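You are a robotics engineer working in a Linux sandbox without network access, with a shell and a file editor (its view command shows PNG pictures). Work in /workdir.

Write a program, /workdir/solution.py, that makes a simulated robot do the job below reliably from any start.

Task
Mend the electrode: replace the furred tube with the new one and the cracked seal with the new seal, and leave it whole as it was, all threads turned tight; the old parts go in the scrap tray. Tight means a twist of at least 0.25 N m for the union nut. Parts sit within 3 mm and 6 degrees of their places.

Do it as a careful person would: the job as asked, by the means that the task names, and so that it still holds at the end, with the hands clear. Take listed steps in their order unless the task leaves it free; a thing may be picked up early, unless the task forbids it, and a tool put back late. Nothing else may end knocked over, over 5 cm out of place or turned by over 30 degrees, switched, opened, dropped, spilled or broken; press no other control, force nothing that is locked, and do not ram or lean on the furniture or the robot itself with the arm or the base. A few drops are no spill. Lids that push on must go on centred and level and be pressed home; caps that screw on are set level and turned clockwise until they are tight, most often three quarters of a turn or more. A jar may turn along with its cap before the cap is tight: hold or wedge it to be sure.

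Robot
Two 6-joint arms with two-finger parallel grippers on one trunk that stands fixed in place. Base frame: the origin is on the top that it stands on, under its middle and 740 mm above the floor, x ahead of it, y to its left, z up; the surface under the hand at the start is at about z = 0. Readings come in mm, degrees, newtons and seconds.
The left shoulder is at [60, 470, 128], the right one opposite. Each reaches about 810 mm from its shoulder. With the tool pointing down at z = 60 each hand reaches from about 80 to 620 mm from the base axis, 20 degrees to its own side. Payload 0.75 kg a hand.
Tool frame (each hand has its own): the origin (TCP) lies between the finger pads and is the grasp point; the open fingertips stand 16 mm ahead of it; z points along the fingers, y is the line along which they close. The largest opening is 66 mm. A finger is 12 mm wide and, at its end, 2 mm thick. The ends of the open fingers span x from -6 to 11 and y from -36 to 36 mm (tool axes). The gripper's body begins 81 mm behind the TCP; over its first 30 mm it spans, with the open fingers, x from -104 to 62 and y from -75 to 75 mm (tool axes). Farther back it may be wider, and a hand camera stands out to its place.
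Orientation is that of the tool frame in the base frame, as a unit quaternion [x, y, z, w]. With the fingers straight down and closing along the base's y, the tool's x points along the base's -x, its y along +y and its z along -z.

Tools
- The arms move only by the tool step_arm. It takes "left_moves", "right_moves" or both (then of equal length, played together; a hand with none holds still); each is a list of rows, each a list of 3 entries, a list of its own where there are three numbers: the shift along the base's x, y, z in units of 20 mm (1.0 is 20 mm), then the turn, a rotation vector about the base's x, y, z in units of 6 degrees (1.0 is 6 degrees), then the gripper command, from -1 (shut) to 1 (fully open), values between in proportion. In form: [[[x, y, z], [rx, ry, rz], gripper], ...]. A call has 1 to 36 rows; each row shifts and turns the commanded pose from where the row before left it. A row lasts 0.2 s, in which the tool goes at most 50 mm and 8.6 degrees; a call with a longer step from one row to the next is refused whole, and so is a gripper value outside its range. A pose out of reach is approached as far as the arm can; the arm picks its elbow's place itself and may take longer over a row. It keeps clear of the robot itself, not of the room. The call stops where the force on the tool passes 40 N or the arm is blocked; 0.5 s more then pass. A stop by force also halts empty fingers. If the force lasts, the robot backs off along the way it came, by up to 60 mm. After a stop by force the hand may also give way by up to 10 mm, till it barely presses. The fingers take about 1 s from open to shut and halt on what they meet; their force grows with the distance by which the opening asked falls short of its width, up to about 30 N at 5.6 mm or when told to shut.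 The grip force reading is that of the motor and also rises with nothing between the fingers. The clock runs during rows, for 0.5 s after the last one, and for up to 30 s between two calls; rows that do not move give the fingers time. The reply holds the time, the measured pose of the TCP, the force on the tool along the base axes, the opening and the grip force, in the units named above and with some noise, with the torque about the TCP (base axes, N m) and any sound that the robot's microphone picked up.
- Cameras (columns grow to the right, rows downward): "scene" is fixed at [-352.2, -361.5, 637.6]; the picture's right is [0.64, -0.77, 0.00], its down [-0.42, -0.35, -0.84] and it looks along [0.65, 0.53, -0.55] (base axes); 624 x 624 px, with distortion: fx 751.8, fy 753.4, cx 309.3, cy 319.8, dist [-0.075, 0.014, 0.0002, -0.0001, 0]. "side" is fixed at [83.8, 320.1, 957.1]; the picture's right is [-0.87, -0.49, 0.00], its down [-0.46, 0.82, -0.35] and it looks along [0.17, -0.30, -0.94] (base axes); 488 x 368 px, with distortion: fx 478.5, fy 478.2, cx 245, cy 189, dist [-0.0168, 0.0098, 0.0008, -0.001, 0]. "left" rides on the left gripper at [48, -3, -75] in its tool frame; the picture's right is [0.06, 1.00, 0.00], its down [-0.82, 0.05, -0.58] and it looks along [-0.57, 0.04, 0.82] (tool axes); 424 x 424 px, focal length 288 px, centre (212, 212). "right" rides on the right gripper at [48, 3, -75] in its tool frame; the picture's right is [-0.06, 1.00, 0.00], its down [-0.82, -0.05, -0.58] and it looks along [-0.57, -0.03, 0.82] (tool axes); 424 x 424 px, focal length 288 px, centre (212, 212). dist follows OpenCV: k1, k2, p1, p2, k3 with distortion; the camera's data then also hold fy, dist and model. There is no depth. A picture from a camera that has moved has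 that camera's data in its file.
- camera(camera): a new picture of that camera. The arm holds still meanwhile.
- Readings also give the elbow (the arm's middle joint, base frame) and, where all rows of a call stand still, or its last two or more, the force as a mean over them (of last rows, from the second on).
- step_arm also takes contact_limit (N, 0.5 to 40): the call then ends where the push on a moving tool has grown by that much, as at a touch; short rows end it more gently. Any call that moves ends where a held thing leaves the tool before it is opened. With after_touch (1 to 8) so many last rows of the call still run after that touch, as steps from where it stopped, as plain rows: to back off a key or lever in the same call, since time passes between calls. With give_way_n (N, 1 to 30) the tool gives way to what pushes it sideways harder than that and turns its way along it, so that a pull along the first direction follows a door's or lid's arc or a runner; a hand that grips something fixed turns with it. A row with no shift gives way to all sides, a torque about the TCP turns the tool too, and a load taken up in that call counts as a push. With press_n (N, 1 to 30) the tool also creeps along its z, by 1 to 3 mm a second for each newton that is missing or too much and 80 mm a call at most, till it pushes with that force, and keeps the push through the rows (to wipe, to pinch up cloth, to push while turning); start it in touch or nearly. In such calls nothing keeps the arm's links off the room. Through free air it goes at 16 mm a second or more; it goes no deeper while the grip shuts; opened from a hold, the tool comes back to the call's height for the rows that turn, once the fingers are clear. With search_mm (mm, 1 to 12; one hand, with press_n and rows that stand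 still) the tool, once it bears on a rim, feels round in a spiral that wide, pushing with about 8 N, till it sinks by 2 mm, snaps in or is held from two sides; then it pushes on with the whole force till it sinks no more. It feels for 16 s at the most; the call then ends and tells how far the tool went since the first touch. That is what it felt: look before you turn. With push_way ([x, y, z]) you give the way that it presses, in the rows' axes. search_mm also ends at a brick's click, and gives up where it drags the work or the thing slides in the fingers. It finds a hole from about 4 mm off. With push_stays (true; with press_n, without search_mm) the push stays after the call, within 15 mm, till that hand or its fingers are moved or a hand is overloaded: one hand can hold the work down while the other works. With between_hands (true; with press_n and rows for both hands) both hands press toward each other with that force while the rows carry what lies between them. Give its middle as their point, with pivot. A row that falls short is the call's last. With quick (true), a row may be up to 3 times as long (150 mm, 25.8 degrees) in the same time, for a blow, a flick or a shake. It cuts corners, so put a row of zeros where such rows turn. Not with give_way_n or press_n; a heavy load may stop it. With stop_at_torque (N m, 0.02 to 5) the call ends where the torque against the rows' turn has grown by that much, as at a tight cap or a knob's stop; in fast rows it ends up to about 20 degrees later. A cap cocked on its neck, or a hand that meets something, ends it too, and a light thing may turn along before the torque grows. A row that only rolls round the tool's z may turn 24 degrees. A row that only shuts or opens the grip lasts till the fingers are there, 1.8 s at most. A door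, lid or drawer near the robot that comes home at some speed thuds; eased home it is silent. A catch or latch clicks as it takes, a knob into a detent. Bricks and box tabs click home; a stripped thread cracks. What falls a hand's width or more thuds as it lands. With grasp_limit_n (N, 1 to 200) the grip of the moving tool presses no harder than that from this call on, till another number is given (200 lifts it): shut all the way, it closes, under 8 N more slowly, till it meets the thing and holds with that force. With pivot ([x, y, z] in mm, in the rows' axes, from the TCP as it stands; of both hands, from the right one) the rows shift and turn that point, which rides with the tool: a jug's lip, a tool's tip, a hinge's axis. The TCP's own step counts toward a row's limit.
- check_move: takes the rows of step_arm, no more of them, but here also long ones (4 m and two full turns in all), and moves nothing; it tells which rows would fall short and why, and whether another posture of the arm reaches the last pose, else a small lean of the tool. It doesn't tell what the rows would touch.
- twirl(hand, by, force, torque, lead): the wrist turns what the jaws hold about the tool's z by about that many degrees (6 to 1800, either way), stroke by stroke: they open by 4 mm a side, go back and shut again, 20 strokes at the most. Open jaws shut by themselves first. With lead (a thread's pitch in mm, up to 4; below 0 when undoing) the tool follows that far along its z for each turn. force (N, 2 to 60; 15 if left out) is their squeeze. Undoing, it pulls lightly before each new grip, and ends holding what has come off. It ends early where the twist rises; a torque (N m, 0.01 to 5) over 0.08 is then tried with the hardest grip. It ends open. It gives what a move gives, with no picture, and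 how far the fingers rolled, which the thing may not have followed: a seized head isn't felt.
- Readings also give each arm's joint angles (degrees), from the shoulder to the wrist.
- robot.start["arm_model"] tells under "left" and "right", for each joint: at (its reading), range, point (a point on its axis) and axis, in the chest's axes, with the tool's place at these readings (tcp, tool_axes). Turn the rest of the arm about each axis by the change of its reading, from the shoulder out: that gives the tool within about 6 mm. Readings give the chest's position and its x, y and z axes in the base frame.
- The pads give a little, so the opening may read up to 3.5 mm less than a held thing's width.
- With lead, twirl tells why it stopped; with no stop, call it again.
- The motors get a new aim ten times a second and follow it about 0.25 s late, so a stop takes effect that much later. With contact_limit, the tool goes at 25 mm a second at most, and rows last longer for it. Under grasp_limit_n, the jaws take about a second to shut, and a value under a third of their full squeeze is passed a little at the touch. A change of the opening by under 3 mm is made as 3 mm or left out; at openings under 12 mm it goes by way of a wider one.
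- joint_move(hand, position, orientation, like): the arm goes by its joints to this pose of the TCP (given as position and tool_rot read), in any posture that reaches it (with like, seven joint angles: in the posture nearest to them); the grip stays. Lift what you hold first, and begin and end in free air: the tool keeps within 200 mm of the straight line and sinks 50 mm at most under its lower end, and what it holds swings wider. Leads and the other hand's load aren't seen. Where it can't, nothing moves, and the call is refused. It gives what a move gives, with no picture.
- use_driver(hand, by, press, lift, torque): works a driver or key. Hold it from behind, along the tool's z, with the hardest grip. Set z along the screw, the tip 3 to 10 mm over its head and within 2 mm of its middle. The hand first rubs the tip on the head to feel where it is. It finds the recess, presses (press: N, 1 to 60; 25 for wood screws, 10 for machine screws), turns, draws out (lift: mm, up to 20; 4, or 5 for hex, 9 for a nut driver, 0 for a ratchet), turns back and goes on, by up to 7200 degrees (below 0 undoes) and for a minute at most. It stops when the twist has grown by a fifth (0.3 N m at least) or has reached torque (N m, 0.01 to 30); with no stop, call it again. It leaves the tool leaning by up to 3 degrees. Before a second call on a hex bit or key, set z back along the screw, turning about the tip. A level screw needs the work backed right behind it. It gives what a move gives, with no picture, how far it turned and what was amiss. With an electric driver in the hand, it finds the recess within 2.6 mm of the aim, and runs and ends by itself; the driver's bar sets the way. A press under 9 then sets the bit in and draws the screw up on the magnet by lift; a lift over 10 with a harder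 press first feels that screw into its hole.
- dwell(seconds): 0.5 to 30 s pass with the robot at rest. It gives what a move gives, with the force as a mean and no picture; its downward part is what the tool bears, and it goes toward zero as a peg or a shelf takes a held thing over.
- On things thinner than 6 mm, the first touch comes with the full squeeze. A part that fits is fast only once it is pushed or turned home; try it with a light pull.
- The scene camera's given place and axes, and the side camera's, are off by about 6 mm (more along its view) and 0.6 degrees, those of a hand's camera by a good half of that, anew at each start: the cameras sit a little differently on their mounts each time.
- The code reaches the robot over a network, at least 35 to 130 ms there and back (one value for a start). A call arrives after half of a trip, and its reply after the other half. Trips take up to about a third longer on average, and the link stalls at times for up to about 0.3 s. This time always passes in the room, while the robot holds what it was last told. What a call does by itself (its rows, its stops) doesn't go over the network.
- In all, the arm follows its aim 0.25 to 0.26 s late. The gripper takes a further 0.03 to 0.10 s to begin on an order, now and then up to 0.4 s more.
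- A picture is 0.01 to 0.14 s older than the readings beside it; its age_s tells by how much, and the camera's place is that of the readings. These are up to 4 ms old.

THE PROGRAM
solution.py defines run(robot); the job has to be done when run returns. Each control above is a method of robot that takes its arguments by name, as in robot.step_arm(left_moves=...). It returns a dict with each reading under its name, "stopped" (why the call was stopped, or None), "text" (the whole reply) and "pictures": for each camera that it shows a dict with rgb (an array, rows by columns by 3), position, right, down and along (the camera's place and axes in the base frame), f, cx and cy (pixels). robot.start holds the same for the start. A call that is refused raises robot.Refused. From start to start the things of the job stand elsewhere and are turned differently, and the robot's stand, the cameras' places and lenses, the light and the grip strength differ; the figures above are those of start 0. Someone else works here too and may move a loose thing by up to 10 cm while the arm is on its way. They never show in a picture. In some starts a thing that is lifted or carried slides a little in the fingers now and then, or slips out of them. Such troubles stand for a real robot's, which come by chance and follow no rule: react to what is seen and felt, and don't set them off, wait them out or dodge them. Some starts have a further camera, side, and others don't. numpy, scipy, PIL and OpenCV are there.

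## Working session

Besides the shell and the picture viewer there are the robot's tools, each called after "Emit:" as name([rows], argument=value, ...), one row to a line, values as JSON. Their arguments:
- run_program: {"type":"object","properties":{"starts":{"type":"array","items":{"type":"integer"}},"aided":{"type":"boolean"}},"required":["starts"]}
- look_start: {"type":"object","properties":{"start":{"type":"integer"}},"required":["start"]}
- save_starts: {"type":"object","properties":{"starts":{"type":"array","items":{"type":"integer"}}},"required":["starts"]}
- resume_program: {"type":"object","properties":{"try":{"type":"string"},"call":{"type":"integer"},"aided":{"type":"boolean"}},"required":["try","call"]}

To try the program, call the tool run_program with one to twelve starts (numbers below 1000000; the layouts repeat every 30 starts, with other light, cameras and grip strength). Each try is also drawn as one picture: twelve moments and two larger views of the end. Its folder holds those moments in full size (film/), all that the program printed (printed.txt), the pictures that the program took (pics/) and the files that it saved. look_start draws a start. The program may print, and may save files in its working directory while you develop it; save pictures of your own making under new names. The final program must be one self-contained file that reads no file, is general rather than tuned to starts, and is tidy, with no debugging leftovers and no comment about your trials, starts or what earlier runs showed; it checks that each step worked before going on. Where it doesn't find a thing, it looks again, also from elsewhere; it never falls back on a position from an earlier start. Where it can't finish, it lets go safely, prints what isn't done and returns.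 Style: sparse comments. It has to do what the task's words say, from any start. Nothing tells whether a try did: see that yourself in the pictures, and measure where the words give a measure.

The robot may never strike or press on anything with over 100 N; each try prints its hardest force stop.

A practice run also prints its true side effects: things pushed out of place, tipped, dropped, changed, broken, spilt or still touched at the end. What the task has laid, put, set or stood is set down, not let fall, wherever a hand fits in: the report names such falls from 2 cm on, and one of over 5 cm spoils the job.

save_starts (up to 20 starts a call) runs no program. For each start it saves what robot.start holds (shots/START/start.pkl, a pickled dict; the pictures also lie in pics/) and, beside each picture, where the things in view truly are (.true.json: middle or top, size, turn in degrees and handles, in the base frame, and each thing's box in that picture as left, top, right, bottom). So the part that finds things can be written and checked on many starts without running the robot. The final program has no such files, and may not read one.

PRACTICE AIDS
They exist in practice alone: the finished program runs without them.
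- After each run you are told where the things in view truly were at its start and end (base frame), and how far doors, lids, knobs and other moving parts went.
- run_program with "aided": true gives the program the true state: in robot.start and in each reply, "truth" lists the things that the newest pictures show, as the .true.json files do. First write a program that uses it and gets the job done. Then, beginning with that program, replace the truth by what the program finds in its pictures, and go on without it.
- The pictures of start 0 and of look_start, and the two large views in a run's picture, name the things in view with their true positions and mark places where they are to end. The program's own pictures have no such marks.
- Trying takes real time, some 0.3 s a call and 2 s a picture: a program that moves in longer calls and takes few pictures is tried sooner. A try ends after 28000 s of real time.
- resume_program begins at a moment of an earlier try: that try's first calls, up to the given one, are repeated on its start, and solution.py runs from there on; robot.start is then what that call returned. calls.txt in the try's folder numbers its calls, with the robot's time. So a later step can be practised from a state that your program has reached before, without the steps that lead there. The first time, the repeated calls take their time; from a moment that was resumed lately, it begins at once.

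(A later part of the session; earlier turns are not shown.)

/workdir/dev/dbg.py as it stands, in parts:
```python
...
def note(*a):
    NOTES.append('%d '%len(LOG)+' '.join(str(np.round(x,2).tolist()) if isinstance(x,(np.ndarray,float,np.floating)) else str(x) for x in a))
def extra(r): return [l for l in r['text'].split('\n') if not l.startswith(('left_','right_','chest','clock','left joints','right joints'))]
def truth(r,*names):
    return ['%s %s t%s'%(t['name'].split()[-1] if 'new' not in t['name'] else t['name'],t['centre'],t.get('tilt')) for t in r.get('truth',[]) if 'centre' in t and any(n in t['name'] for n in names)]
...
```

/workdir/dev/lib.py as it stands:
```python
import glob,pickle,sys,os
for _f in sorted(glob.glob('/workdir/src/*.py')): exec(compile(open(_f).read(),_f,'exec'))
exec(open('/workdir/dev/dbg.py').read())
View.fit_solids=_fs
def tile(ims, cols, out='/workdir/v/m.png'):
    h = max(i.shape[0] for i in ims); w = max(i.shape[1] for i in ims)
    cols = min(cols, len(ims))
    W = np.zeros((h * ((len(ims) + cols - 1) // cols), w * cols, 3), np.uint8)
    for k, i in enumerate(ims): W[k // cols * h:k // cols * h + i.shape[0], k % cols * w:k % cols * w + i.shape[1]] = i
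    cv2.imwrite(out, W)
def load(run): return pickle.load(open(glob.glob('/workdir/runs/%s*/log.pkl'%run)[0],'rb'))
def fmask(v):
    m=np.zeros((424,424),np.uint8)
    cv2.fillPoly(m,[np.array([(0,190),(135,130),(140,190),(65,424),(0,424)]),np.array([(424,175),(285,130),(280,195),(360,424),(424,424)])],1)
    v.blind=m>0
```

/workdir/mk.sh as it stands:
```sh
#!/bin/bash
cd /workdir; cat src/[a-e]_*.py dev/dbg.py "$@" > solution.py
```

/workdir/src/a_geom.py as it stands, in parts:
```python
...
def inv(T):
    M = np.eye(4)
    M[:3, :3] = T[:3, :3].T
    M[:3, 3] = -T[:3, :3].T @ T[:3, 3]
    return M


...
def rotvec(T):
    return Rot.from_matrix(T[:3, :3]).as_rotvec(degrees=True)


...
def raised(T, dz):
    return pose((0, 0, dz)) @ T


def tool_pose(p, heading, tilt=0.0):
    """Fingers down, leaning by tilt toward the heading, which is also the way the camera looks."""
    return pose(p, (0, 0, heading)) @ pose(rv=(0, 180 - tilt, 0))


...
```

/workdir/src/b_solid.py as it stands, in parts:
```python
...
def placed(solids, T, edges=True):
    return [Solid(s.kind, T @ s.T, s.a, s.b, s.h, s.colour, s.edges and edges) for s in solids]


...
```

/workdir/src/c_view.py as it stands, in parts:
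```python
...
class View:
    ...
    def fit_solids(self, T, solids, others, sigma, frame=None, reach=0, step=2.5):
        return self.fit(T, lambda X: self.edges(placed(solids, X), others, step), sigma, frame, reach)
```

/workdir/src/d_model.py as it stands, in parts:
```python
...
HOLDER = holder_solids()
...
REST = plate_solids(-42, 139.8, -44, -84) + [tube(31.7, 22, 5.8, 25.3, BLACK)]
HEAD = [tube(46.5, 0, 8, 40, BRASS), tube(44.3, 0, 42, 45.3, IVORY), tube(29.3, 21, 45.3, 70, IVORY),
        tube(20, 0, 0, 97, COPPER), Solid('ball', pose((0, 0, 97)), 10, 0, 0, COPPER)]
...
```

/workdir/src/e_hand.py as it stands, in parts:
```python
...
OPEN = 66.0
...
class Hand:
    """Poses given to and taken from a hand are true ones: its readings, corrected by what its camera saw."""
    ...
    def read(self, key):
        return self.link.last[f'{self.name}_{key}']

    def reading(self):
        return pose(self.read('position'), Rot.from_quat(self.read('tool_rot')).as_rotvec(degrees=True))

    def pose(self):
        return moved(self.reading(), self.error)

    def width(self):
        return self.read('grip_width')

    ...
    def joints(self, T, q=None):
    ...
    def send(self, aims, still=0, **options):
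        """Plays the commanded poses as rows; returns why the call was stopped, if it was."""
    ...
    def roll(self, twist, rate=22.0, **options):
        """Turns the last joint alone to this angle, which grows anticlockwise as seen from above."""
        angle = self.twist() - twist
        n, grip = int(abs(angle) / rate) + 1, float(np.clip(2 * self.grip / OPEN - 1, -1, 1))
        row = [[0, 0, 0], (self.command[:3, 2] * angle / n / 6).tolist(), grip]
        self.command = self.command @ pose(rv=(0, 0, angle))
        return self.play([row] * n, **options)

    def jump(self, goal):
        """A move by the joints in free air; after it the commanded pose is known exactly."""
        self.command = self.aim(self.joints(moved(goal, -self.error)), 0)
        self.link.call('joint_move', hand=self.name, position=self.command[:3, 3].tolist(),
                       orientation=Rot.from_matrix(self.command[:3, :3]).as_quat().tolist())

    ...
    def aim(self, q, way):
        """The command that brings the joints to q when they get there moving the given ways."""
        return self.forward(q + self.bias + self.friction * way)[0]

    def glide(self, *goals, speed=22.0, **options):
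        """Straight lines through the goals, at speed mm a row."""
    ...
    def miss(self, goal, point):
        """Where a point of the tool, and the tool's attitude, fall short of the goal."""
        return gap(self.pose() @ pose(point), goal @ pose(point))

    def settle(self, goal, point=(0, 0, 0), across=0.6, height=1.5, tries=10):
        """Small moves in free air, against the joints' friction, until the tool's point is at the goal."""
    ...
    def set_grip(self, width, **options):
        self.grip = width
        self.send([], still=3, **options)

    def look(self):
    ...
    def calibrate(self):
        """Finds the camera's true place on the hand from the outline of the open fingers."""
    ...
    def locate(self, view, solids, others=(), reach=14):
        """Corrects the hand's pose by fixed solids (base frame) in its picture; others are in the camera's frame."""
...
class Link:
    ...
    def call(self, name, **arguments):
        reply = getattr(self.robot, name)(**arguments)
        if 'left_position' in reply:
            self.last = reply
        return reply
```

```bash
cd /workdir; cat > dev/e5.py <<'E'
@wrapped
def run(robot):
    link=Link(robot); L=Hand(link,'left'); R=Hand(link,'right')
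    H=pose((210,100,0))
    R.jump(tool_pose((260,-330,280),30))
    W=placed(HOLDER,H)+placed(HEAD,raised(H,66))
    L.jump(tool_pose((210,100,240),-68))
    note(L.calibrate())
    note(L.locate(L.look(),W,reach=36),L.error)
    def at(z): return tool_pose((210,100,z),-68)
    L.glide(at(135),speed=12); note(L.miss(at(135),(0,0,0))); note(L.locate(L.look(),W),L.error)
    L.glide(at(110),speed=8);  note(L.miss(at(110),(0,0,0))); L.settle(at(110)); 
    L.send([L.aim(L.joints(L.reading()),0)])
    def st(tag):
        r=link.last
        note(tag,L.width(),L.pose()[:3,3],np.array(L.read('ft_force')),np.array(L.read('torque')),extra(r),truth(r,'nut','guard','shank','ring','tip','tube','seal'))
    def cam(c):
        r=link.call('camera',camera=c); note(c,truth(r,'nut','guard','shank','ring','tip','tube','seal'))
    st('start')
    for k in range(5):
        L.roll(-160); L.set_grip(0); L.roll(160); L.set_grip(OPEN); note(L.pose()[:3,3])
    L.roll(0)
    W=placed(HOLDER,H)+placed(HEAD[:3],raised(H,73))+placed(HEAD[3:],raised(H,66))
    L.glide(at(165),speed=8); note(L.locate(L.look(),W),L.error); L.settle(at(165))
    L.set_grip(0); st('grip'); cam('left')
    for z in (175,185,200,220,250):
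        L.glide(at(z),speed=4); st('lift'); cam('scene'); cam('left')
    S=pose((300,332,0))
    def on(z): return tool_pose((300,332,z),-30)
    L.glide(on(250)); cam('left'); L.glide(on(150)); cam('left'); cam('scene'); cam('side'); st('over')
E
./mk.sh dev/e5.py
```

```text
(no output)
```

Emit:
run_program(starts=[0], aided=true)

```text
start 0: the program ran to its end; ended at 81 s after 56 calls; force stops 0; side effects: el shank is still touched; el tip is still touched; el nut does not stay where it was left; picture: runs/012_start0/film.png
truly, at the start (base frame, mm): new tube middle [190.0, -62.0, 49.0], turned -90.0 degrees; new seal middle [190.0, -112.0, 17.0], turned -90.0 degrees; electrode shank middle [210.0, 100.0, 113.0], turned -90.0 degrees; spatter guard middle [210.0, 100.0, 122.0], turned -90.0 degrees; union nut middle [210.0, 100.0, 91.0], turned -90.0 degrees; electrode tip middle [210.0, 100.0, 162.0], turned -90.0 degrees; scrap tray top [320.0, -100.0, 4.0], turned -90.0 degrees; electrode holder middle [210.0, 100.0, 43.0], turned -90.0 degrees; scrap tray middle [320.0, -100.0, 13.0], turned -90.0 degrees; leaflet middle [540.0, 79.0, 133.0], turned -103.0 degrees
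truly, at the end (base frame, mm): new tube middle [190.0, -62.0, 49.0], turned -90.0 degrees; new seal middle [190.0, -112.0, 17.0], turned -90.0 degrees; electrode shank middle [303.0, 336.0, 95.0], turned -52.0 degrees; spatter guard middle [303.0, 335.0, 103.0], turned 99.0 degrees; union nut middle [303.0, 336.0, 72.0], turned 99.0 degrees; electrode tip middle [302.0, 334.0, 143.0], turned -52.0 degrees; furred tube middle [210.0, 100.0, 83.0], turned -90.0 degrees; cracked seal middle [210.0, 100.0, 85.0], turned -90.0 degrees; scrap tray top [320.0, -100.0, 4.0], turned -90.0 degrees; electrode holder middle [210.0, 100.0, 43.0], turned -90.0 degrees; leaflet middle [540.0, 79.0, 133.0], turned -103.0 degrees; scrap tray middle [320.0, -100.0, 13.0], turned -90.0 degrees
```

```bash
cd /workdir; cat runs/012_start0/notes.txt | cut -c1-400 | grep -v None; tail -3 runs/012_start0/calls.txt; ls runs/012_start0/pics/*.png; cat mont.py
```

```text
3 True
4 True [-3.98, -5.51, 1.24, -2.14, -0.57, -0.82]
5 [-0.32, -0.99, 1.36, 0.04, -0.09, -0.02]
6 True [-4.14, -5.56, 1.88, -2.4, -0.68, -0.89]
7 [-0.86, 0.36, 0.72, -0.02, -0.03, 0.05]
9 start 65.9 [209.86, 99.94, 109.78] [-4.1, 6.9, -2.2] [0.05, -0.05, 0.02] [] ['new tube [190.0, -62.0, 49.0] t0', 'new seal [190.0, -112.0, 17.0] t0', 'shank [210.0, 100.0, 113.0] t0', 'guard [210.0, 100.0, 122.0] t0', 'nut [210.0, 100.0, 91.0] t0', 'tip [210.0, 100.0, 162.0] t0']
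13 [209.86, 99.24, 111.18]
17 [209.86, 98.54, 112.48]
21 [210.06, 98.54, 112.08]
25 [210.26, 98.04, 112.48]
29 [210.56, 98.64, 111.78]
32 True [-4.57, -4.35, 1.94, -2.71, -0.92, -0.85]
34 grip 19.4 [210.13, 100.15, 164.74] [-2.2, 0.9, 0.7] [-0.15, -0.14, 0.02] [] ['new tube [190.0, -62.0, 49.0] t0', 'new seal [190.0, -112.0, 17.0] t0', 'shank [210.0, 100.0, 113.0] t0', 'guard [210.0, 99.0, 129.0] t0', 'nut [210.0, 99.0, 98.0] t0', 'tip [210.0, 100.0, 162.0] t0']
35 left ['new tube [190.0, -62.0, 49.0] t0', 'new seal [190.0, -112.0, 17.0] t0', 'shank [210.0, 100.0, 113.0] t0', 'guard [210.0, 99.0, 129.0] t0', 'nut [210.0, 99.0, 98.0] t0', 'tip [210.0, 100.0, 162.0] t0']
36 lift 19.4 [210.23, 99.25, 171.54] [-1.1, 5.7, -10.3] [-0.38, -0.1, 0.0] [] ['new tube [190.0, -62.0, 49.0] t0', 'new seal [190.0, -112.0, 17.0] t0', 'shank [211.0, 99.0, 120.0] t0', 'guard [210.0, 99.0, 129.0] t0', 'nut [210.0, 99.0, 98.0] t0', 'tip [211.0, 99.0, 169.0] t0']
37 scene ['new tube [190.0, -62.0, 49.0] t0', 'new seal [190.0, -112.0, 17.0] t0', 'shank [211.0, 99.0, 120.0] t0', 'guard [210.0, 99.0, 129.0] t0', 'nut [210.0, 99.0, 98.0] t0', 'tip [211.0, 99.0, 169.0] t0']
38 left ['new tube [190.0, -62.0, 49.0] t0', 'new seal [190.0, -112.0, 17.0] t0', 'shank [211.0, 99.0, 120.0] t0', 'guard [210.0, 99.0, 129.0] t0', 'nut [210.0, 99.0, 98.0] t0', 'tip [211.0, 99.0, 169.0] t0']
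39 lift 19.4 [210.43, 98.35, 182.04] [-2.1, 3.4, -11.5] [-0.3, -0.24, -0.01] [] ['new tube [190.0, -62.0, 49.0] t0', 'new seal [190.0, -112.0, 17.0] t0', 'shank [210.0, 99.0, 130.0] t1', 'guard [210.0, 98.0, 139.0] t1', 'nut [210.0, 99.0, 108.0] t1', 'tip [211.0, 98.0, 179.0] t1']
40 scene ['new tube [190.0, -62.0, 49.0] t0', 'new seal [190.0, -112.0, 17.0] t0', 'shank [211.0, 99.0, 131.0] t1', 'guard [210.0, 98.0, 139.0] t1', 'nut [210.0, 99.0, 108.0] t1', 'tip [211.0, 98.0, 179.0] t1', 'seal [210.0, 100.0, 85.0] t0']
41 left ['new tube [190.0, -62.0, 49.0] t0', 'new seal [190.0, -112.0, 17.0] t0', 'shank [211.0, 99.0, 131.0] t1', 'guard [210.0, 98.0, 139.0] t1', 'nut [210.0, 99.0, 108.0] t1', 'tip [211.0, 98.0, 179.0] t1', 'seal [210.0, 100.0, 85.0] t0']
42 lift 19.4 [210.13, 99.15, 194.54] [-1.1, 1.0, -12.0] [-0.33, -0.22, 0.0] [] ['new tube [190.0, -62.0, 49.0] t0', 'new seal [190.0, -112.0, 17.0] t0', 'shank [210.0, 100.0, 143.0] t1', 'guard [210.0, 99.0, 151.0] t1', 'nut [210.0, 100.0, 120.0] t1', 'tip [211.0, 99.0, 191.0] t1', 'seal [210.0, 100.0, 85.0] t0']
43 scene ['new tube [190.0, -62.0, 49.0] t0', 'new seal [190.0, -112.0, 17.0] t0', 'shank [210.0, 100.0, 143.0] t1', 'guard [210.0, 99.0, 151.0] t1', 'nut [210.0, 100.0, 120.0] t1', 'tip [211.0, 99.0, 191.0] t1', 'tube [210.0, 100.0, 83.0] t0', 'seal [210.0, 100.0, 85.0] t0']
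44 left ['new tube [190.0, -62.0, 49.0] t0', 'new seal [190.0, -112.0, 17.0] t0', 'shank [210.0, 100.0, 143.0] t1', 'guard [210.0, 99.0, 151.0] t1', 'nut [210.0, 100.0, 120.0] t1', 'tip [211.0, 99.0, 192.0] t1', 'tube [210.0, 100.0, 83.0] t0', 'seal [210.0, 100.0, 85.0] t0']
45 lift 19.4 [209.93, 98.95, 214.04] [-1.1, 1.3, -12.4] [-0.32, -0.19, -0.02] [] ['new tube [190.0, -62.0, 49.0] t0', 'new seal [190.0, -112.0, 17.0] t0', 'shank [210.0, 100.0, 162.0] t1', 'guard [210.0, 99.0, 171.0] t1', 'nut [209.0, 100.0, 140.0] t1', 'tip [210.0, 99.0, 211.0] t1', 'tube [210.0, 100.0, 83.0] t0', 'seal [210.0, 100.0, 85.0] t0']
46 scene ['new tube [190.0, -62.0, 49.0] t0', 'new seal [190.0, -112.0, 17.0] t0', 'shank [210.0, 100.0, 163.0] t1', 'guard [210.0, 99.0, 171.0] t1', 'nut [209.0, 100.0, 140.0] t1', 'tip [210.0, 99.0, 211.0] t1', 'tube [210.0, 100.0, 83.0] t0', 'seal [210.0, 100.0, 85.0] t0']
47 left ['new tube [190.0, -62.0, 49.0] t0', 'new seal [190.0, -112.0, 17.0] t0', 'shank [210.0, 100.0, 163.0] t1', 'guard [210.0, 99.0, 171.0] t1', 'nut [209.0, 100.0, 140.0] t1', 'tip [210.0, 99.0, 211.0] t1', 'tube [210.0, 100.0, 83.0] t0', 'seal [210.0, 100.0, 85.0] t0']
48 lift 19.4 [210.73, 97.55, 248.04] [-6.1, 12.8, -13.3] [-0.39, -0.16, 0.02] [] ['new tube [190.0, -62.0, 49.0] t0', 'new seal [190.0, -112.0, 17.0] t0', 'shank [211.0, 98.0, 196.0] t1', 'guard [211.0, 98.0, 205.0] t1', 'nut [211.0, 98.0, 174.0] t1', 'tip [211.0, 98.0, 245.0] t1', 'tube [210.0, 100.0, 83.0] t0', 'seal [210.0, 100.0, 85.0] t0']
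49 scene ['new tube [190.0, -62.0, 49.0] t0', 'new seal [190.0, -112.0, 17.0] t0', 'shank [211.0, 98.0, 196.0] t1', 'guard [211.0, 98.0, 205.0] t1', 'nut [211.0, 98.0, 174.0] t1', 'tip [211.0, 98.0, 245.0] t1', 'tube [210.0, 100.0, 83.0] t0', 'seal [210.0, 100.0, 85.0] t0']
50 left ['new tube [190.0, -62.0, 49.0] t0', 'new seal [190.0, -112.0, 17.0] t0', 'shank [211.0, 98.0, 196.0] t1', 'guard [211.0, 98.0, 205.0] t1', 'nut [211.0, 98.0, 174.0] t1', 'tip [211.0, 98.0, 245.0] t1', 'tube [210.0, 100.0, 83.0] t0', 'seal [210.0, 100.0, 85.0] t0']
52 left ['new tube [190.0, -62.0, 49.0] t0', 'new seal [190.0, -112.0, 17.0] t0', 'shank [306.0, 337.0, 195.0] t2', 'guard [306.0, 336.0, 203.0] t2', 'nut [306.0, 337.0, 172.0] t2', 'tip [306.0, 335.0, 243.0] t2', 'tube [210.0, 100.0, 83.0] t0', 'seal [210.0, 100.0, 85.0] t0']
54 left ['new tube [190.0, -62.0, 49.0] t0', 'new seal [190.0, -112.0, 17.0] t0', 'shank [303.0, 336.0, 95.0] t2', 'guard [303.0, 335.0, 104.0] t2', 'nut [303.0, 336.0, 73.0] t2', 'tip [303.0, 335.0, 144.0] t2', 'tube [210.0, 100.0, 83.0] t0', 'seal [210.0, 100.0, 85.0] t0']
55 scene ['new tube [190.0, -62.0, 49.0] t0', 'new seal [190.0, -112.0, 17.0] t0', 'shank [303.0, 336.0, 95.0] t2', 'guard [303.0, 335.0, 103.0] t2', 'nut [303.0, 336.0, 72.0] t2', 'tip [303.0, 334.0, 144.0] t2', 'tube [210.0, 100.0, 83.0] t0', 'seal [210.0, 100.0, 85.0] t0']
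56 side ['new tube [190.0, -62.0, 49.0] t0', 'new seal [190.0, -112.0, 17.0] t0', 'shank [303.0, 336.0, 95.0] t2', 'guard [303.0, 335.0, 103.0] t2', 'nut [303.0, 336.0, 72.0] t2', 'tip [303.0, 334.0, 143.0] t2', 'tube [210.0, 100.0, 83.0] t0', 'seal [210.0, 100.0, 85.0] t0']
56 over 19.4 [299.93, 332.55, 148.34] [0.0, 0.9, 0.5] [0.16, 0.33, -0.02] [] ['new tube [190.0, -62.0, 49.0] t0', 'new seal [190.0, -112.0, 17.0] t0', 'shank [303.0, 336.0, 95.0] t2', 'guard [303.0, 335.0, 104.0] t2', 'nut [303.0, 337.0, 73.0] t2', 'tip [302.0, 335.0, 144.0] t2', 'tube [210.0, 100.0, 83.0] t0', 'seal [210.0, 100.0, 85.0] t0']
54 81.0 s camera
55 81.0 s camera
56 81.1 s camera
runs/012_start0/pics/000_left.png
runs/012_start0/pics/000_right.png
runs/012_start0/pics/000_scene.png
runs/012_start0/pics/000_side.png
runs/012_start0/pics/003_left.png
runs/012_start0/pics/004_left.png
runs/012_start0/pics/007_left.png
runs/012_start0/pics/043_left.png
runs/012_start0/pics/046_left.png
runs/012_start0/pics/048_scene.png
runs/012_start0/pics/049_left.png
runs/012_start0/pics/051_scene.png
runs/012_start0/pics/052_left.png
runs/012_start0/pics/054_scene.png
runs/012_start0/pics/055_left.png
runs/012_start0/pics/057_scene.png
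runs/012_start0/pics/058_left.png
runs/012_start0/pics/060_scene.png
runs/012_start0/pics/061_left.png
runs/012_start0/pics/063_left.png
runs/012_start0/pics/065_left.png
runs/012_start0/pics/066_scene.png
runs/012_start0/pics/067_side.png
import sys
from PIL import Image, ImageDraw
def mont(files,out,cols=3,size=None,crop=None):
    ims=[Image.open(f).convert('RGB') for f in files]
    if crop: ims=[i.crop(crop) for i in ims]
    if size: ims=[i.resize((size,int(size*i.size[1]/i.size[0])),Image.LANCZOS) for i in ims]
    w=max(i.size[0] for i in ims);h=max(i.size[1] for i in ims)
    cols=min(cols,len(ims))
    W=Image.new('RGB',(w*cols,h*((len(ims)+cols-1)//cols)))
    for k,i in enumerate(ims):
        ImageDraw.Draw(i).text((3,3),files[k].split('/')[-1],fill=(255,255,0))
        W.paste(i,((k%cols)*w,(k//cols)*h))
    W.save(out)
if __name__=='__main__':
    mont(sys.argv[3:],'v/m.png',int(sys.argv[1]),int(sys.argv[2]) or None)
```

```bash
cd /workdir; P=runs/012_start0/pics; python mont.py 3 600 $P/046_left.png $P/061_left.png $P/063_left.png $P/065_left.png $P/060_scene.png $P/066_scene.png; cd dev; python - <<'E'
from lib import *
log=load('012_start0')
for t in log[55][2]['truth']: print(t)
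E
```

```text
{'name': 'new tube', 'centre': [190.0, -62.0, 49.0], 'size': [9.0, 9.0, 85.0], 'yaw': -90.0, 'tilt': 0, 'foot_top_z': [6.0, 91.0]}
{'name': 'new seal', 'centre': [190.0, -112.0, 17.0], 'size': [35.0, 35.0, 6.0], 'yaw': -90.0, 'tilt': 0, 'foot_top_z': [14.0, 20.0]}
{'name': 'electrode shank', 'centre': [303.0, 336.0, 95.0], 'size': [34.0, 34.0, 94.0], 'yaw': -52.0, 'tilt': 2, 'foot_top_z': [47.0, 143.0]}
{'name': 'spatter guard', 'centre': [303.0, 335.0, 103.0], 'size': [44.0, 44.0, 28.0], 'yaw': 99.0, 'tilt': 2, 'foot_top_z': [89.0, 118.0]}
{'name': 'union nut', 'centre': [303.0, 336.0, 72.0], 'size': [48.0, 48.0, 34.0], 'yaw': 99.0, 'tilt': 2, 'foot_top_z': [55.0, 90.0]}
{'name': 'electrode tip', 'centre': [303.0, 334.0, 144.0], 'size': [20.0, 20.0, 23.0], 'yaw': -52.0, 'tilt': 2, 'foot_top_z': [132.0, 155.0]}
{'name': 'furred tube', 'centre': [210.0, 100.0, 83.0], 'size': [9.0, 9.0, 85.0], 'yaw': -90.0, 'tilt': 0, 'foot_top_z': [40.0, 125.0]}
{'name': 'cracked seal', 'centre': [210.0, 100.0, 85.0], 'size': [35.0, 35.0, 6.0], 'yaw': -90.0, 'tilt': 0, 'foot_top_z': [82.0, 88.0]}
{'name': 'scrap tray', 'top': [320.0, -100.0, 4.0], 'size': [138.0, 98.0], 'yaw': -90.0}
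{'name': 'electrode holder', 'centre': [210.0, 100.0, 43.0], 'size': [82.0, 40.0, 85.0], 'yaw': -90.0, 'tilt': 0, 'foot_top_z': [0.0, 85.0]}
{'name': 'leaflet', 'centre': [540.0, 79.0, 133.0], 'size': [420.0, 193.0, 265.0], 'yaw': -103.0, 'tilt': 0, 'foot_top_z': [0.0, 265.0]}
{'name': 'scrap tray', 'centre': [320.0, -100.0, 13.0], 'size': [150.0, 110.0, 25.0], 'yaw': -90.0, 'tilt': 0, 'foot_top_z': [0.0, 25.0]}
```

View /workdir/v/m.png

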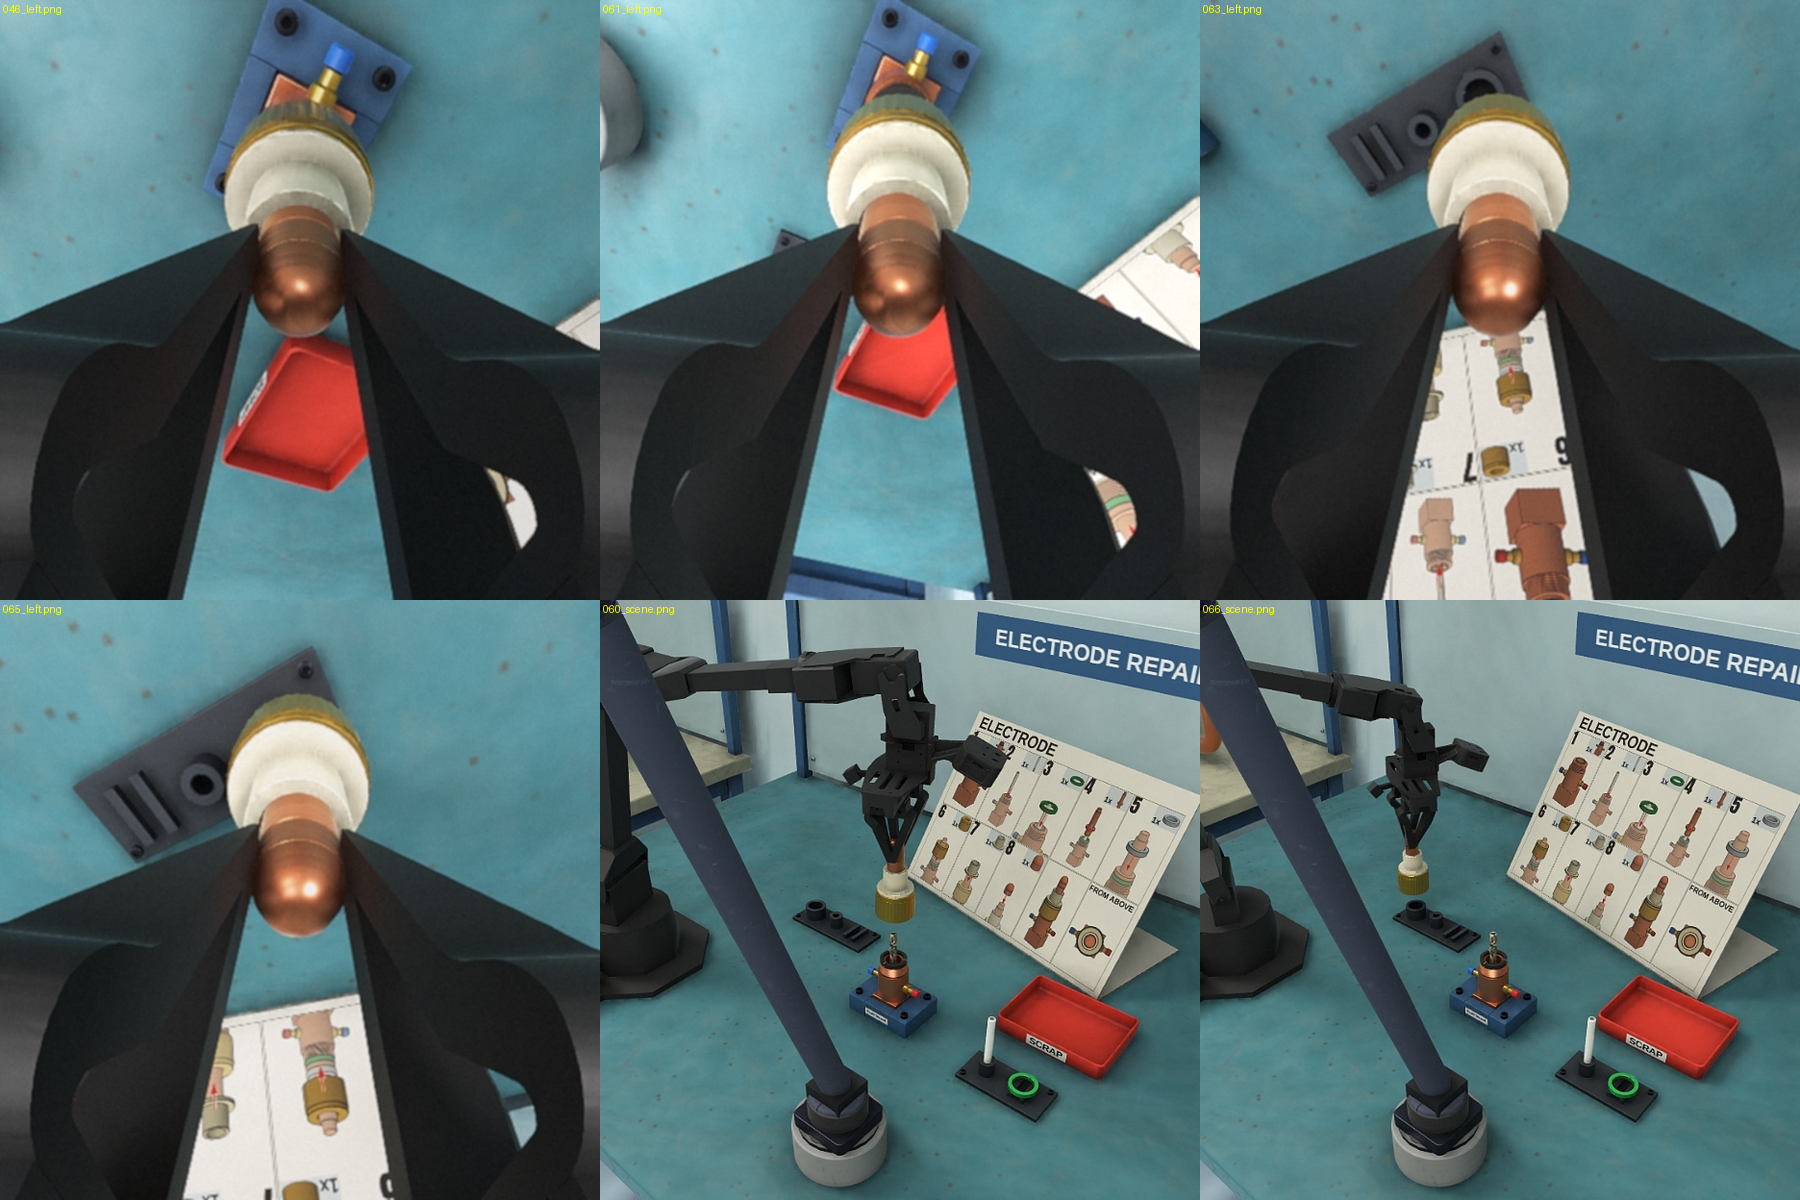

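```bash
cd /workdir; cat > dev/common.py <<'E'
def fit_held(hand,view,solids,G,sigma=(3,1,3,1.5,5,0.01),reach=0):
    C=inv(hand.mount)
    T,share,count=view.fit_solids(C@G,solids,(),sigma,frame=C,reach=reach)
    return hand.mount@T,share,count
def st(h,tag):
    r=h.link.last
    note(tag,h.width(),h.read('grasp_force'),h.pose()[:3,3],np.array(h.read('ft_force')),np.array(h.read('torque')),extra(r),truth(r,'nut','guard','shank','ring','tip','tube','seal'))
def cam(link,c):
    r=link.call('camera',camera=c); note(c,truth(r,'nut','guard','shank','ring','tip','tube','seal'))
E
cat > dev/e7.py <<'E'
@wrapped
def run(robot):
    link=Link(robot); L=Hand(link,'left'); R=Hand(link,'right')
    H=pose((210,100,0))
    R.jump(tool_pose((260,-330,280),30))
    W=placed(HOLDER,H)+placed(HEAD,raised(H,66))
    L.jump(tool_pose((210,100,240),-68))
    note(L.calibrate())
    note(L.locate(L.look(),W,reach=36),L.error)
    def at(z): return tool_pose((210,100,z),-68)
    L.glide(at(135),speed=12); note(L.locate(L.look(),W),L.error)
    L.glide(at(110),speed=8); L.settle(at(110)); 
    L.send([L.aim(L.joints(L.reading()),0)])
    for k in range(5):
        L.roll(-160); L.set_grip(0); L.roll(160); L.set_grip(OPEN)
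    L.roll(0)
    W=placed(HOLDER,H)+placed(HEAD[:3],raised(H,73))+placed(HEAD[3:],raised(H,66))
    L.glide(at(165),speed=8); note(L.locate(L.look(),W),L.error); L.settle(at(165))
    L.set_grip(0); st(L,'grip')
    G=inv(L.pose())@pose((210,100,66),(0,0,-68))
    L.glide(at(190),speed=5); L.glide(at(250),speed=10)
    G,s,c=fit_held(L,L.look(),HEAD,G); note('held',G[:3,3],rotvec(pose(rv=(0,180,0))@G),s,c)
    S=pose((300,332,0)); W=placed(REST,S)
    def on(z): return pose((300,332,z),(0,0,-30))@inv(G)
    L.glide(on(150),on(60))
    for z,reach in ((60,30),(30,10),(30,0)):
        L.glide(on(z),speed=10) if z!=60 and reach else None
        L.settle(on(z),G[:3,3]); v=L.look()
        G,s,c=fit_held(L,v,HEAD,G); note('held',G[:3,3],rotvec(pose(rv=(0,180,0))@G),s,c)
        note(L.locate(v,W,placed(HEAD,inv(L.mount)@G,False),reach=reach),L.error,(L.pose()@G)[:3,3]); st(L,'')
    L.settle(on(30),G[:3,3])
    for z in (22,14,6,0):
        L.glide(on(z),speed=4); note(z,(L.pose()@G)[:3,3]); st(L,'down')
    L.look(); cam(link,'scene')
    L.set_grip(40); st(L,'open'); L.look()
    L.glide(raised(L.pose(),140)); L.set_grip(OPEN); st(L,'up')
    W=placed(HOLDER,H)
    L.glide(at(240)); note(L.locate(L.look(),W,reach=20),L.error)
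    for z in (170,130,105):
        L.glide(at(z),speed=10); note(L.locate(L.look(),W),L.error); st(L,'')
    L.glide(at(170))
    for T in (tool_pose((190,150,110),-68,10),tool_pose((170,180,60),-60,20)):
        L.glide(raised(T,60),T); L.look()
    L.glide(raised(T,150)); cam(link,'scene')
E
./mk.sh dev/common.py dev/e7.py
```

```text
(no output)
```

Emit:
run_program(starts=[0], aided=true)

```text
start 0: the program ran to its end; ended at 111 s after 79 calls; force stops 0; side effects: none; picture: runs/013_start0/film.png
truly, at the start (base frame, mm): new tube middle [190.0, -62.0, 49.0], turned -90.0 degrees; new seal middle [190.0, -112.0, 17.0], turned -90.0 degrees; electrode shank middle [210.0, 100.0, 113.0], turned -90.0 degrees; spatter guard middle [210.0, 100.0, 122.0], turned -90.0 degrees; union nut middle [210.0, 100.0, 91.0], turned -90.0 degrees; electrode tip middle [210.0, 100.0, 162.0], turned -90.0 degrees; scrap tray top [320.0, -100.0, 4.0], turned -90.0 degrees; electrode holder middle [210.0, 100.0, 43.0], turned -90.0 degrees; scrap tray middle [320.0, -100.0, 13.0], turned -90.0 degrees; leaflet middle [540.0, 79.0, 133.0], turned -103.0 degrees
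truly, at the end (base frame, mm): new tube middle [190.0, -62.0, 49.0], turned -90.0 degrees; new seal middle [190.0, -112.0, 17.0], turned -90.0 degrees; electrode shank middle [300.0, 332.0, 53.0], turned -47.0 degrees; spatter guard middle [300.0, 332.0, 62.0], turned 104.0 degrees; union nut middle [301.0, 332.0, 31.0], turned 106.0 degrees; electrode tip middle [300.0, 332.0, 102.0], turned -47.0 degrees; furred tube middle [210.0, 100.0, 83.0], turned -90.0 degrees; cracked seal middle [210.0, 100.0, 85.0], turned -90.0 degrees; scrap tray top [320.0, -100.0, 4.0], turned -90.0 degrees; electrode holder middle [210.0, 100.0, 43.0], turned -90.0 degrees; scrap tray middle [320.0, -100.0, 13.0], turned -90.0 degrees; leaflet middle [540.0, 79.0, 133.0], turned -103.0 degrees
```

```bash
cd /workdir; cat runs/013_start0/notes.txt | sed "s/'new tube[^']*', 'new seal[^']*', //" | cut -c1-330 | grep -v None; ls runs/013_start0/pics/*.png runs/013_start0/*.jpg
```

```text
3 True
4 True [-3.95, -5.72, 1.84, -2.19, -0.53, -1.1]
6 True [-4.07, -5.39, 1.76, -2.31, -0.67, -0.83]
32 True [-3.67, -5.21, 1.61, -2.18, -0.67, -0.72]
35 grip 19.4 30.2 [210.13, 100.39, 165.21] [0.5, -1.9, 1.3] [0.38, 0.14, 0.02] [] ['shank [210.0, 100.0, 113.0] t0', 'guard [210.0, 99.0, 129.0] t0', 'nut [210.0, 100.0, 98.0] t0', 'tip [210.0, 100.0, 162.0] t0']
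38 held [-3.17, 0.04, 94.9] [0.17, -3.75, -0.37] 0.44 38
47 held [-3.41, 0.16, 93.35] [0.38, -4.04, -0.37] 0.47 40
47 True [-1.32, -2.41, -0.67, -1.33, -1.59, -0.79] [304.3, 336.36, 59.29]
47  19.4 29.8 [305.88, 333.09, 152.63] [-2.9, 0.8, -7.7] [-0.3, -0.31, -0.02] [] ['shank [304.0, 336.0, 101.0] t5', 'guard [304.0, 334.0, 110.0] t5', 'nut [302.0, 337.0, 79.0] t5', 'tip [306.0, 332.0, 150.0] t5', 'seal [210.0, 100.0, 85.0] t0']
51 held [-3.19, 0.14, 92.9] [0.42, -4.01, -0.37] 0.48 41
51 True [-0.19, -2.88, -0.64, -1.3, -1.29, -0.64] [300.78, 331.52, 30.82]
51  19.4 29.6 [305.01, 329.72, 123.66] [0.1, -1.6, -5.0] [-0.1, -0.29, -0.03] [] ['shank [301.0, 332.0, 72.0] t5', 'guard [302.0, 331.0, 81.0] t5', 'nut [299.0, 333.0, 50.0] t5', 'tip [305.0, 329.0, 121.0] t5']
53 held [-4.16, 0.12, 93.17] [0.41, -4.56, -0.37] 0.5 42
53 True [0.43, -2.93, -0.79, -1.22, -0.9, -0.75] [300.64, 331.71, 30.36]
53  19.4 30.5 [305.03, 330.17, 123.51] [-2.0, -0.5, -5.9] [-0.2, -0.46, 0.03] [] ['shank [301.0, 332.0, 72.0] t5', 'guard [301.0, 331.0, 81.0] t5', 'nut [298.0, 333.0, 50.0] t5', 'tip [304.0, 330.0, 121.0] t5']
55 22 [304.69, 329.23, 29.85]
55 down 19.4 29.9 [305.73, 329.57, 123.11] [10.3, -4.5, 11.9] [0.1, 0.36, -0.02] [] ['shank [301.0, 331.0, 72.0] t5', 'guard [302.0, 330.0, 81.0] t5', 'nut [299.0, 333.0, 50.0] t5', 'tip [305.0, 329.0, 120.0] t5']
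56 14 [310.89, 325.55, 26.06]
56 down 19.4 29.9 [309.73, 327.07, 119.31] [4.6, -3.5, 24.1] [0.16, 0.2, -0.04] [] ['shank [304.0, 330.0, 71.0] t10', 'guard [305.0, 328.0, 79.0] t10', 'nut [300.0, 332.0, 49.0] t10', 'tip [311.0, 325.0, 119.0] t10']
57 6 [310.64, 325.96, 15.75]
57 down 19.4 29.4 [309.93, 326.97, 109.01] [4.5, -3.9, 19.9] [0.07, -0.1, -0.04] [] ['shank [307.0, 328.0, 70.0] t14', 'guard [309.0, 326.0, 78.0] t14', 'nut [302.0, 331.0, 48.0] t14', 'tip [317.0, 322.0, 117.0] t14']
58 0 [302.28, 330.91, 3.47]
58 down 16.6 30.0 [304.43, 330.37, 96.71] [0.2, -0.4, 22.4] [0.14, 0.29, 0.0] [] ['shank [306.0, 328.0, 57.0] t10', 'guard [307.0, 327.0, 66.0] t10', 'nut [303.0, 330.0, 35.0] t10', 'tip [313.0, 324.0, 105.0] t10']
60 scene ['shank [305.0, 328.0, 57.0] t10', 'guard [307.0, 327.0, 66.0] t10', 'nut [303.0, 330.0, 35.0] t10', 'tip [313.0, 324.0, 105.0] t10', 'tube [210.0, 100.0, 83.0] t0', 'seal [210.0, 100.0, 85.0] t0']
61 open 40.3 0.0 [302.63, 331.17, 90.81] [-1.4, 1.2, 3.9] [0.05, 0.2, 0.02] [] ['shank [300.0, 332.0, 53.0] t0', 'guard [300.0, 332.0, 62.0] t0', 'nut [301.0, 332.0, 31.0] t0', 'tip [300.0, 332.0, 102.0] t0', 'tube [210.0, 100.0, 83.0] t0', 'seal [210.0, 100.0, 85.0] t0']
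64 up 65.9 0.1 [302.23, 332.07, 234.91] [-2.6, 0.6, -3.8] [-0.12, -0.39, 0.02] [] ['shank [300.0, 332.0, 53.0] t0', 'guard [300.0, 332.0, 62.0] t0', 'nut [301.0, 332.0, 31.0] t0', 'tip [300.0, 332.0, 102.0] t0', 'tube [210.0, 100.0, 83.0] t0', 'seal [210.0, 100.0, 85.0] t0']
66 True [-6.14, -5.2, 1.42, -2.15, -1.12, -0.75]
68 True [-4.14, -6.45, 1.41, -1.76, -0.8, -0.76]
68  65.9 0.1 [213.06, 99.95, 167.81] [-0.9, -1.7, 5.4] [0.33, 0.18, 0.03] [] ['shank [300.0, 332.0, 53.0] t0', 'guard [300.0, 332.0, 62.0] t0', 'nut [301.0, 332.0, 31.0] t0', 'tip [300.0, 332.0, 102.0] t0', 'tube [210.0, 100.0, 83.0] t0', 'seal [210.0, 100.0, 85.0] t0']
70 True [-4.73, -6.0, 1.48, -2.09, -0.97, -0.77]
70  65.9 0.0 [209.97, 101.7, 127.38] [1.0, -0.9, 4.7] [0.31, 0.22, -0.03] [] ['shank [300.0, 332.0, 53.0] t0', 'guard [300.0, 332.0, 62.0] t0', 'nut [301.0, 332.0, 31.0] t0', 'tip [300.0, 332.0, 102.0] t0', 'tube [210.0, 100.0, 83.0] t0', 'seal [210.0, 100.0, 85.0] t0']
72 True [-4.7, -6.02, 1.17, -2.06, -1.03, -0.94]
72  65.9 0.0 [210.6, 100.68, 103.07] [0.2, -0.8, 4.4] [0.33, 0.15, -0.01] [] ['shank [300.0, 332.0, 53.0] t0', 'guard [300.0, 332.0, 62.0] t0', 'nut [301.0, 332.0, 31.0] t0', 'tip [300.0, 332.0, 102.0] t0', 'tube [210.0, 100.0, 83.0] t0', 'seal [210.0, 100.0, 85.0] t0']
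79 scene ['shank [300.0, 332.0, 53.0] t0', 'guard [300.0, 332.0, 62.0] t0', 'nut [301.0, 332.0, 31.0] t0', 'tip [300.0, 332.0, 102.0] t0', 'tube [210.0, 100.0, 83.0] t0', 'seal [210.0, 100.0, 85.0] t0']
runs/013_start0/fit_0004_001.jpg
runs/013_start0/fit_0006_002.jpg
runs/013_start0/fit_0032_003.jpg
runs/013_start0/fit_0038_004.jpg
runs/013_start0/fit_0047_005.jpg
runs/013_start0/fit_0047_006.jpg
runs/013_start0/fit_0051_007.jpg
runs/013_start0/fit_0051_008.jpg
runs/013_start0/fit_0053_009.jpg
runs/013_start0/fit_0053_010.jpg
runs/013_start0/fit_0066_011.jpg
runs/013_start0/fit_0068_012.jpg
runs/013_start0/fit_0070_013.jpg
runs/013_start0/fit_0072_014.jpg
runs/013_start0/pics/000_left.png
runs/013_start0/pics/000_right.png
runs/013_start0/pics/000_scene.png
runs/013_start0/pics/000_side.png
runs/013_start0/pics/003_left.png
runs/013_start0/pics/004_left.png
runs/013_start0/pics/007_left.png
runs/013_start0/pics/042_left.png
runs/013_start0/pics/049_left.png
runs/013_start0/pics/060_left.png
runs/013_start0/pics/064_left.png
runs/013_start0/pics/066_left.png
runs/013_start0/pics/073_left.png
runs/013_start0/pics/074_scene.png
runs/013_start0/pics/076_left.png
runs/013_start0/pics/081_left.png
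runs/013_start0/pics/084_left.png
runs/013_start0/pics/086_left.png
runs/013_start0/pics/088_left.png
runs/013_start0/pics/092_left.png
runs/013_start0/pics/094_left.png
runs/013_start0/pics/096_scene.png
```

```bash
cd /workdir; P=runs/013_start0; python mont.py 2 848 $P/fit_0038_004.jpg $P/fit_0053_009.jpg $P/fit_0053_010.jpg $P/fit_0070_013.jpg; cp v/m.png v/m1.png; python - <<'E'
import cv2,numpy as np
P='runs/013_start0/pics/'
ims=[cv2.resize(cv2.imread(P+f)[y:y+200,112:312],None,fx=3,fy=3,interpolation=cv2.INTER_CUBIC) for f,y in (('084_left.png',20),('086_left.png',50),('088_left.png',80),('092_left.png',110),('094_left.png',120),('076_left.png',50))]
cv2.imwrite('v/m2.png',np.vstack([np.hstack(ims[:3]),np.hstack(ims[3:])]))
E
```

```text
(no output)
```

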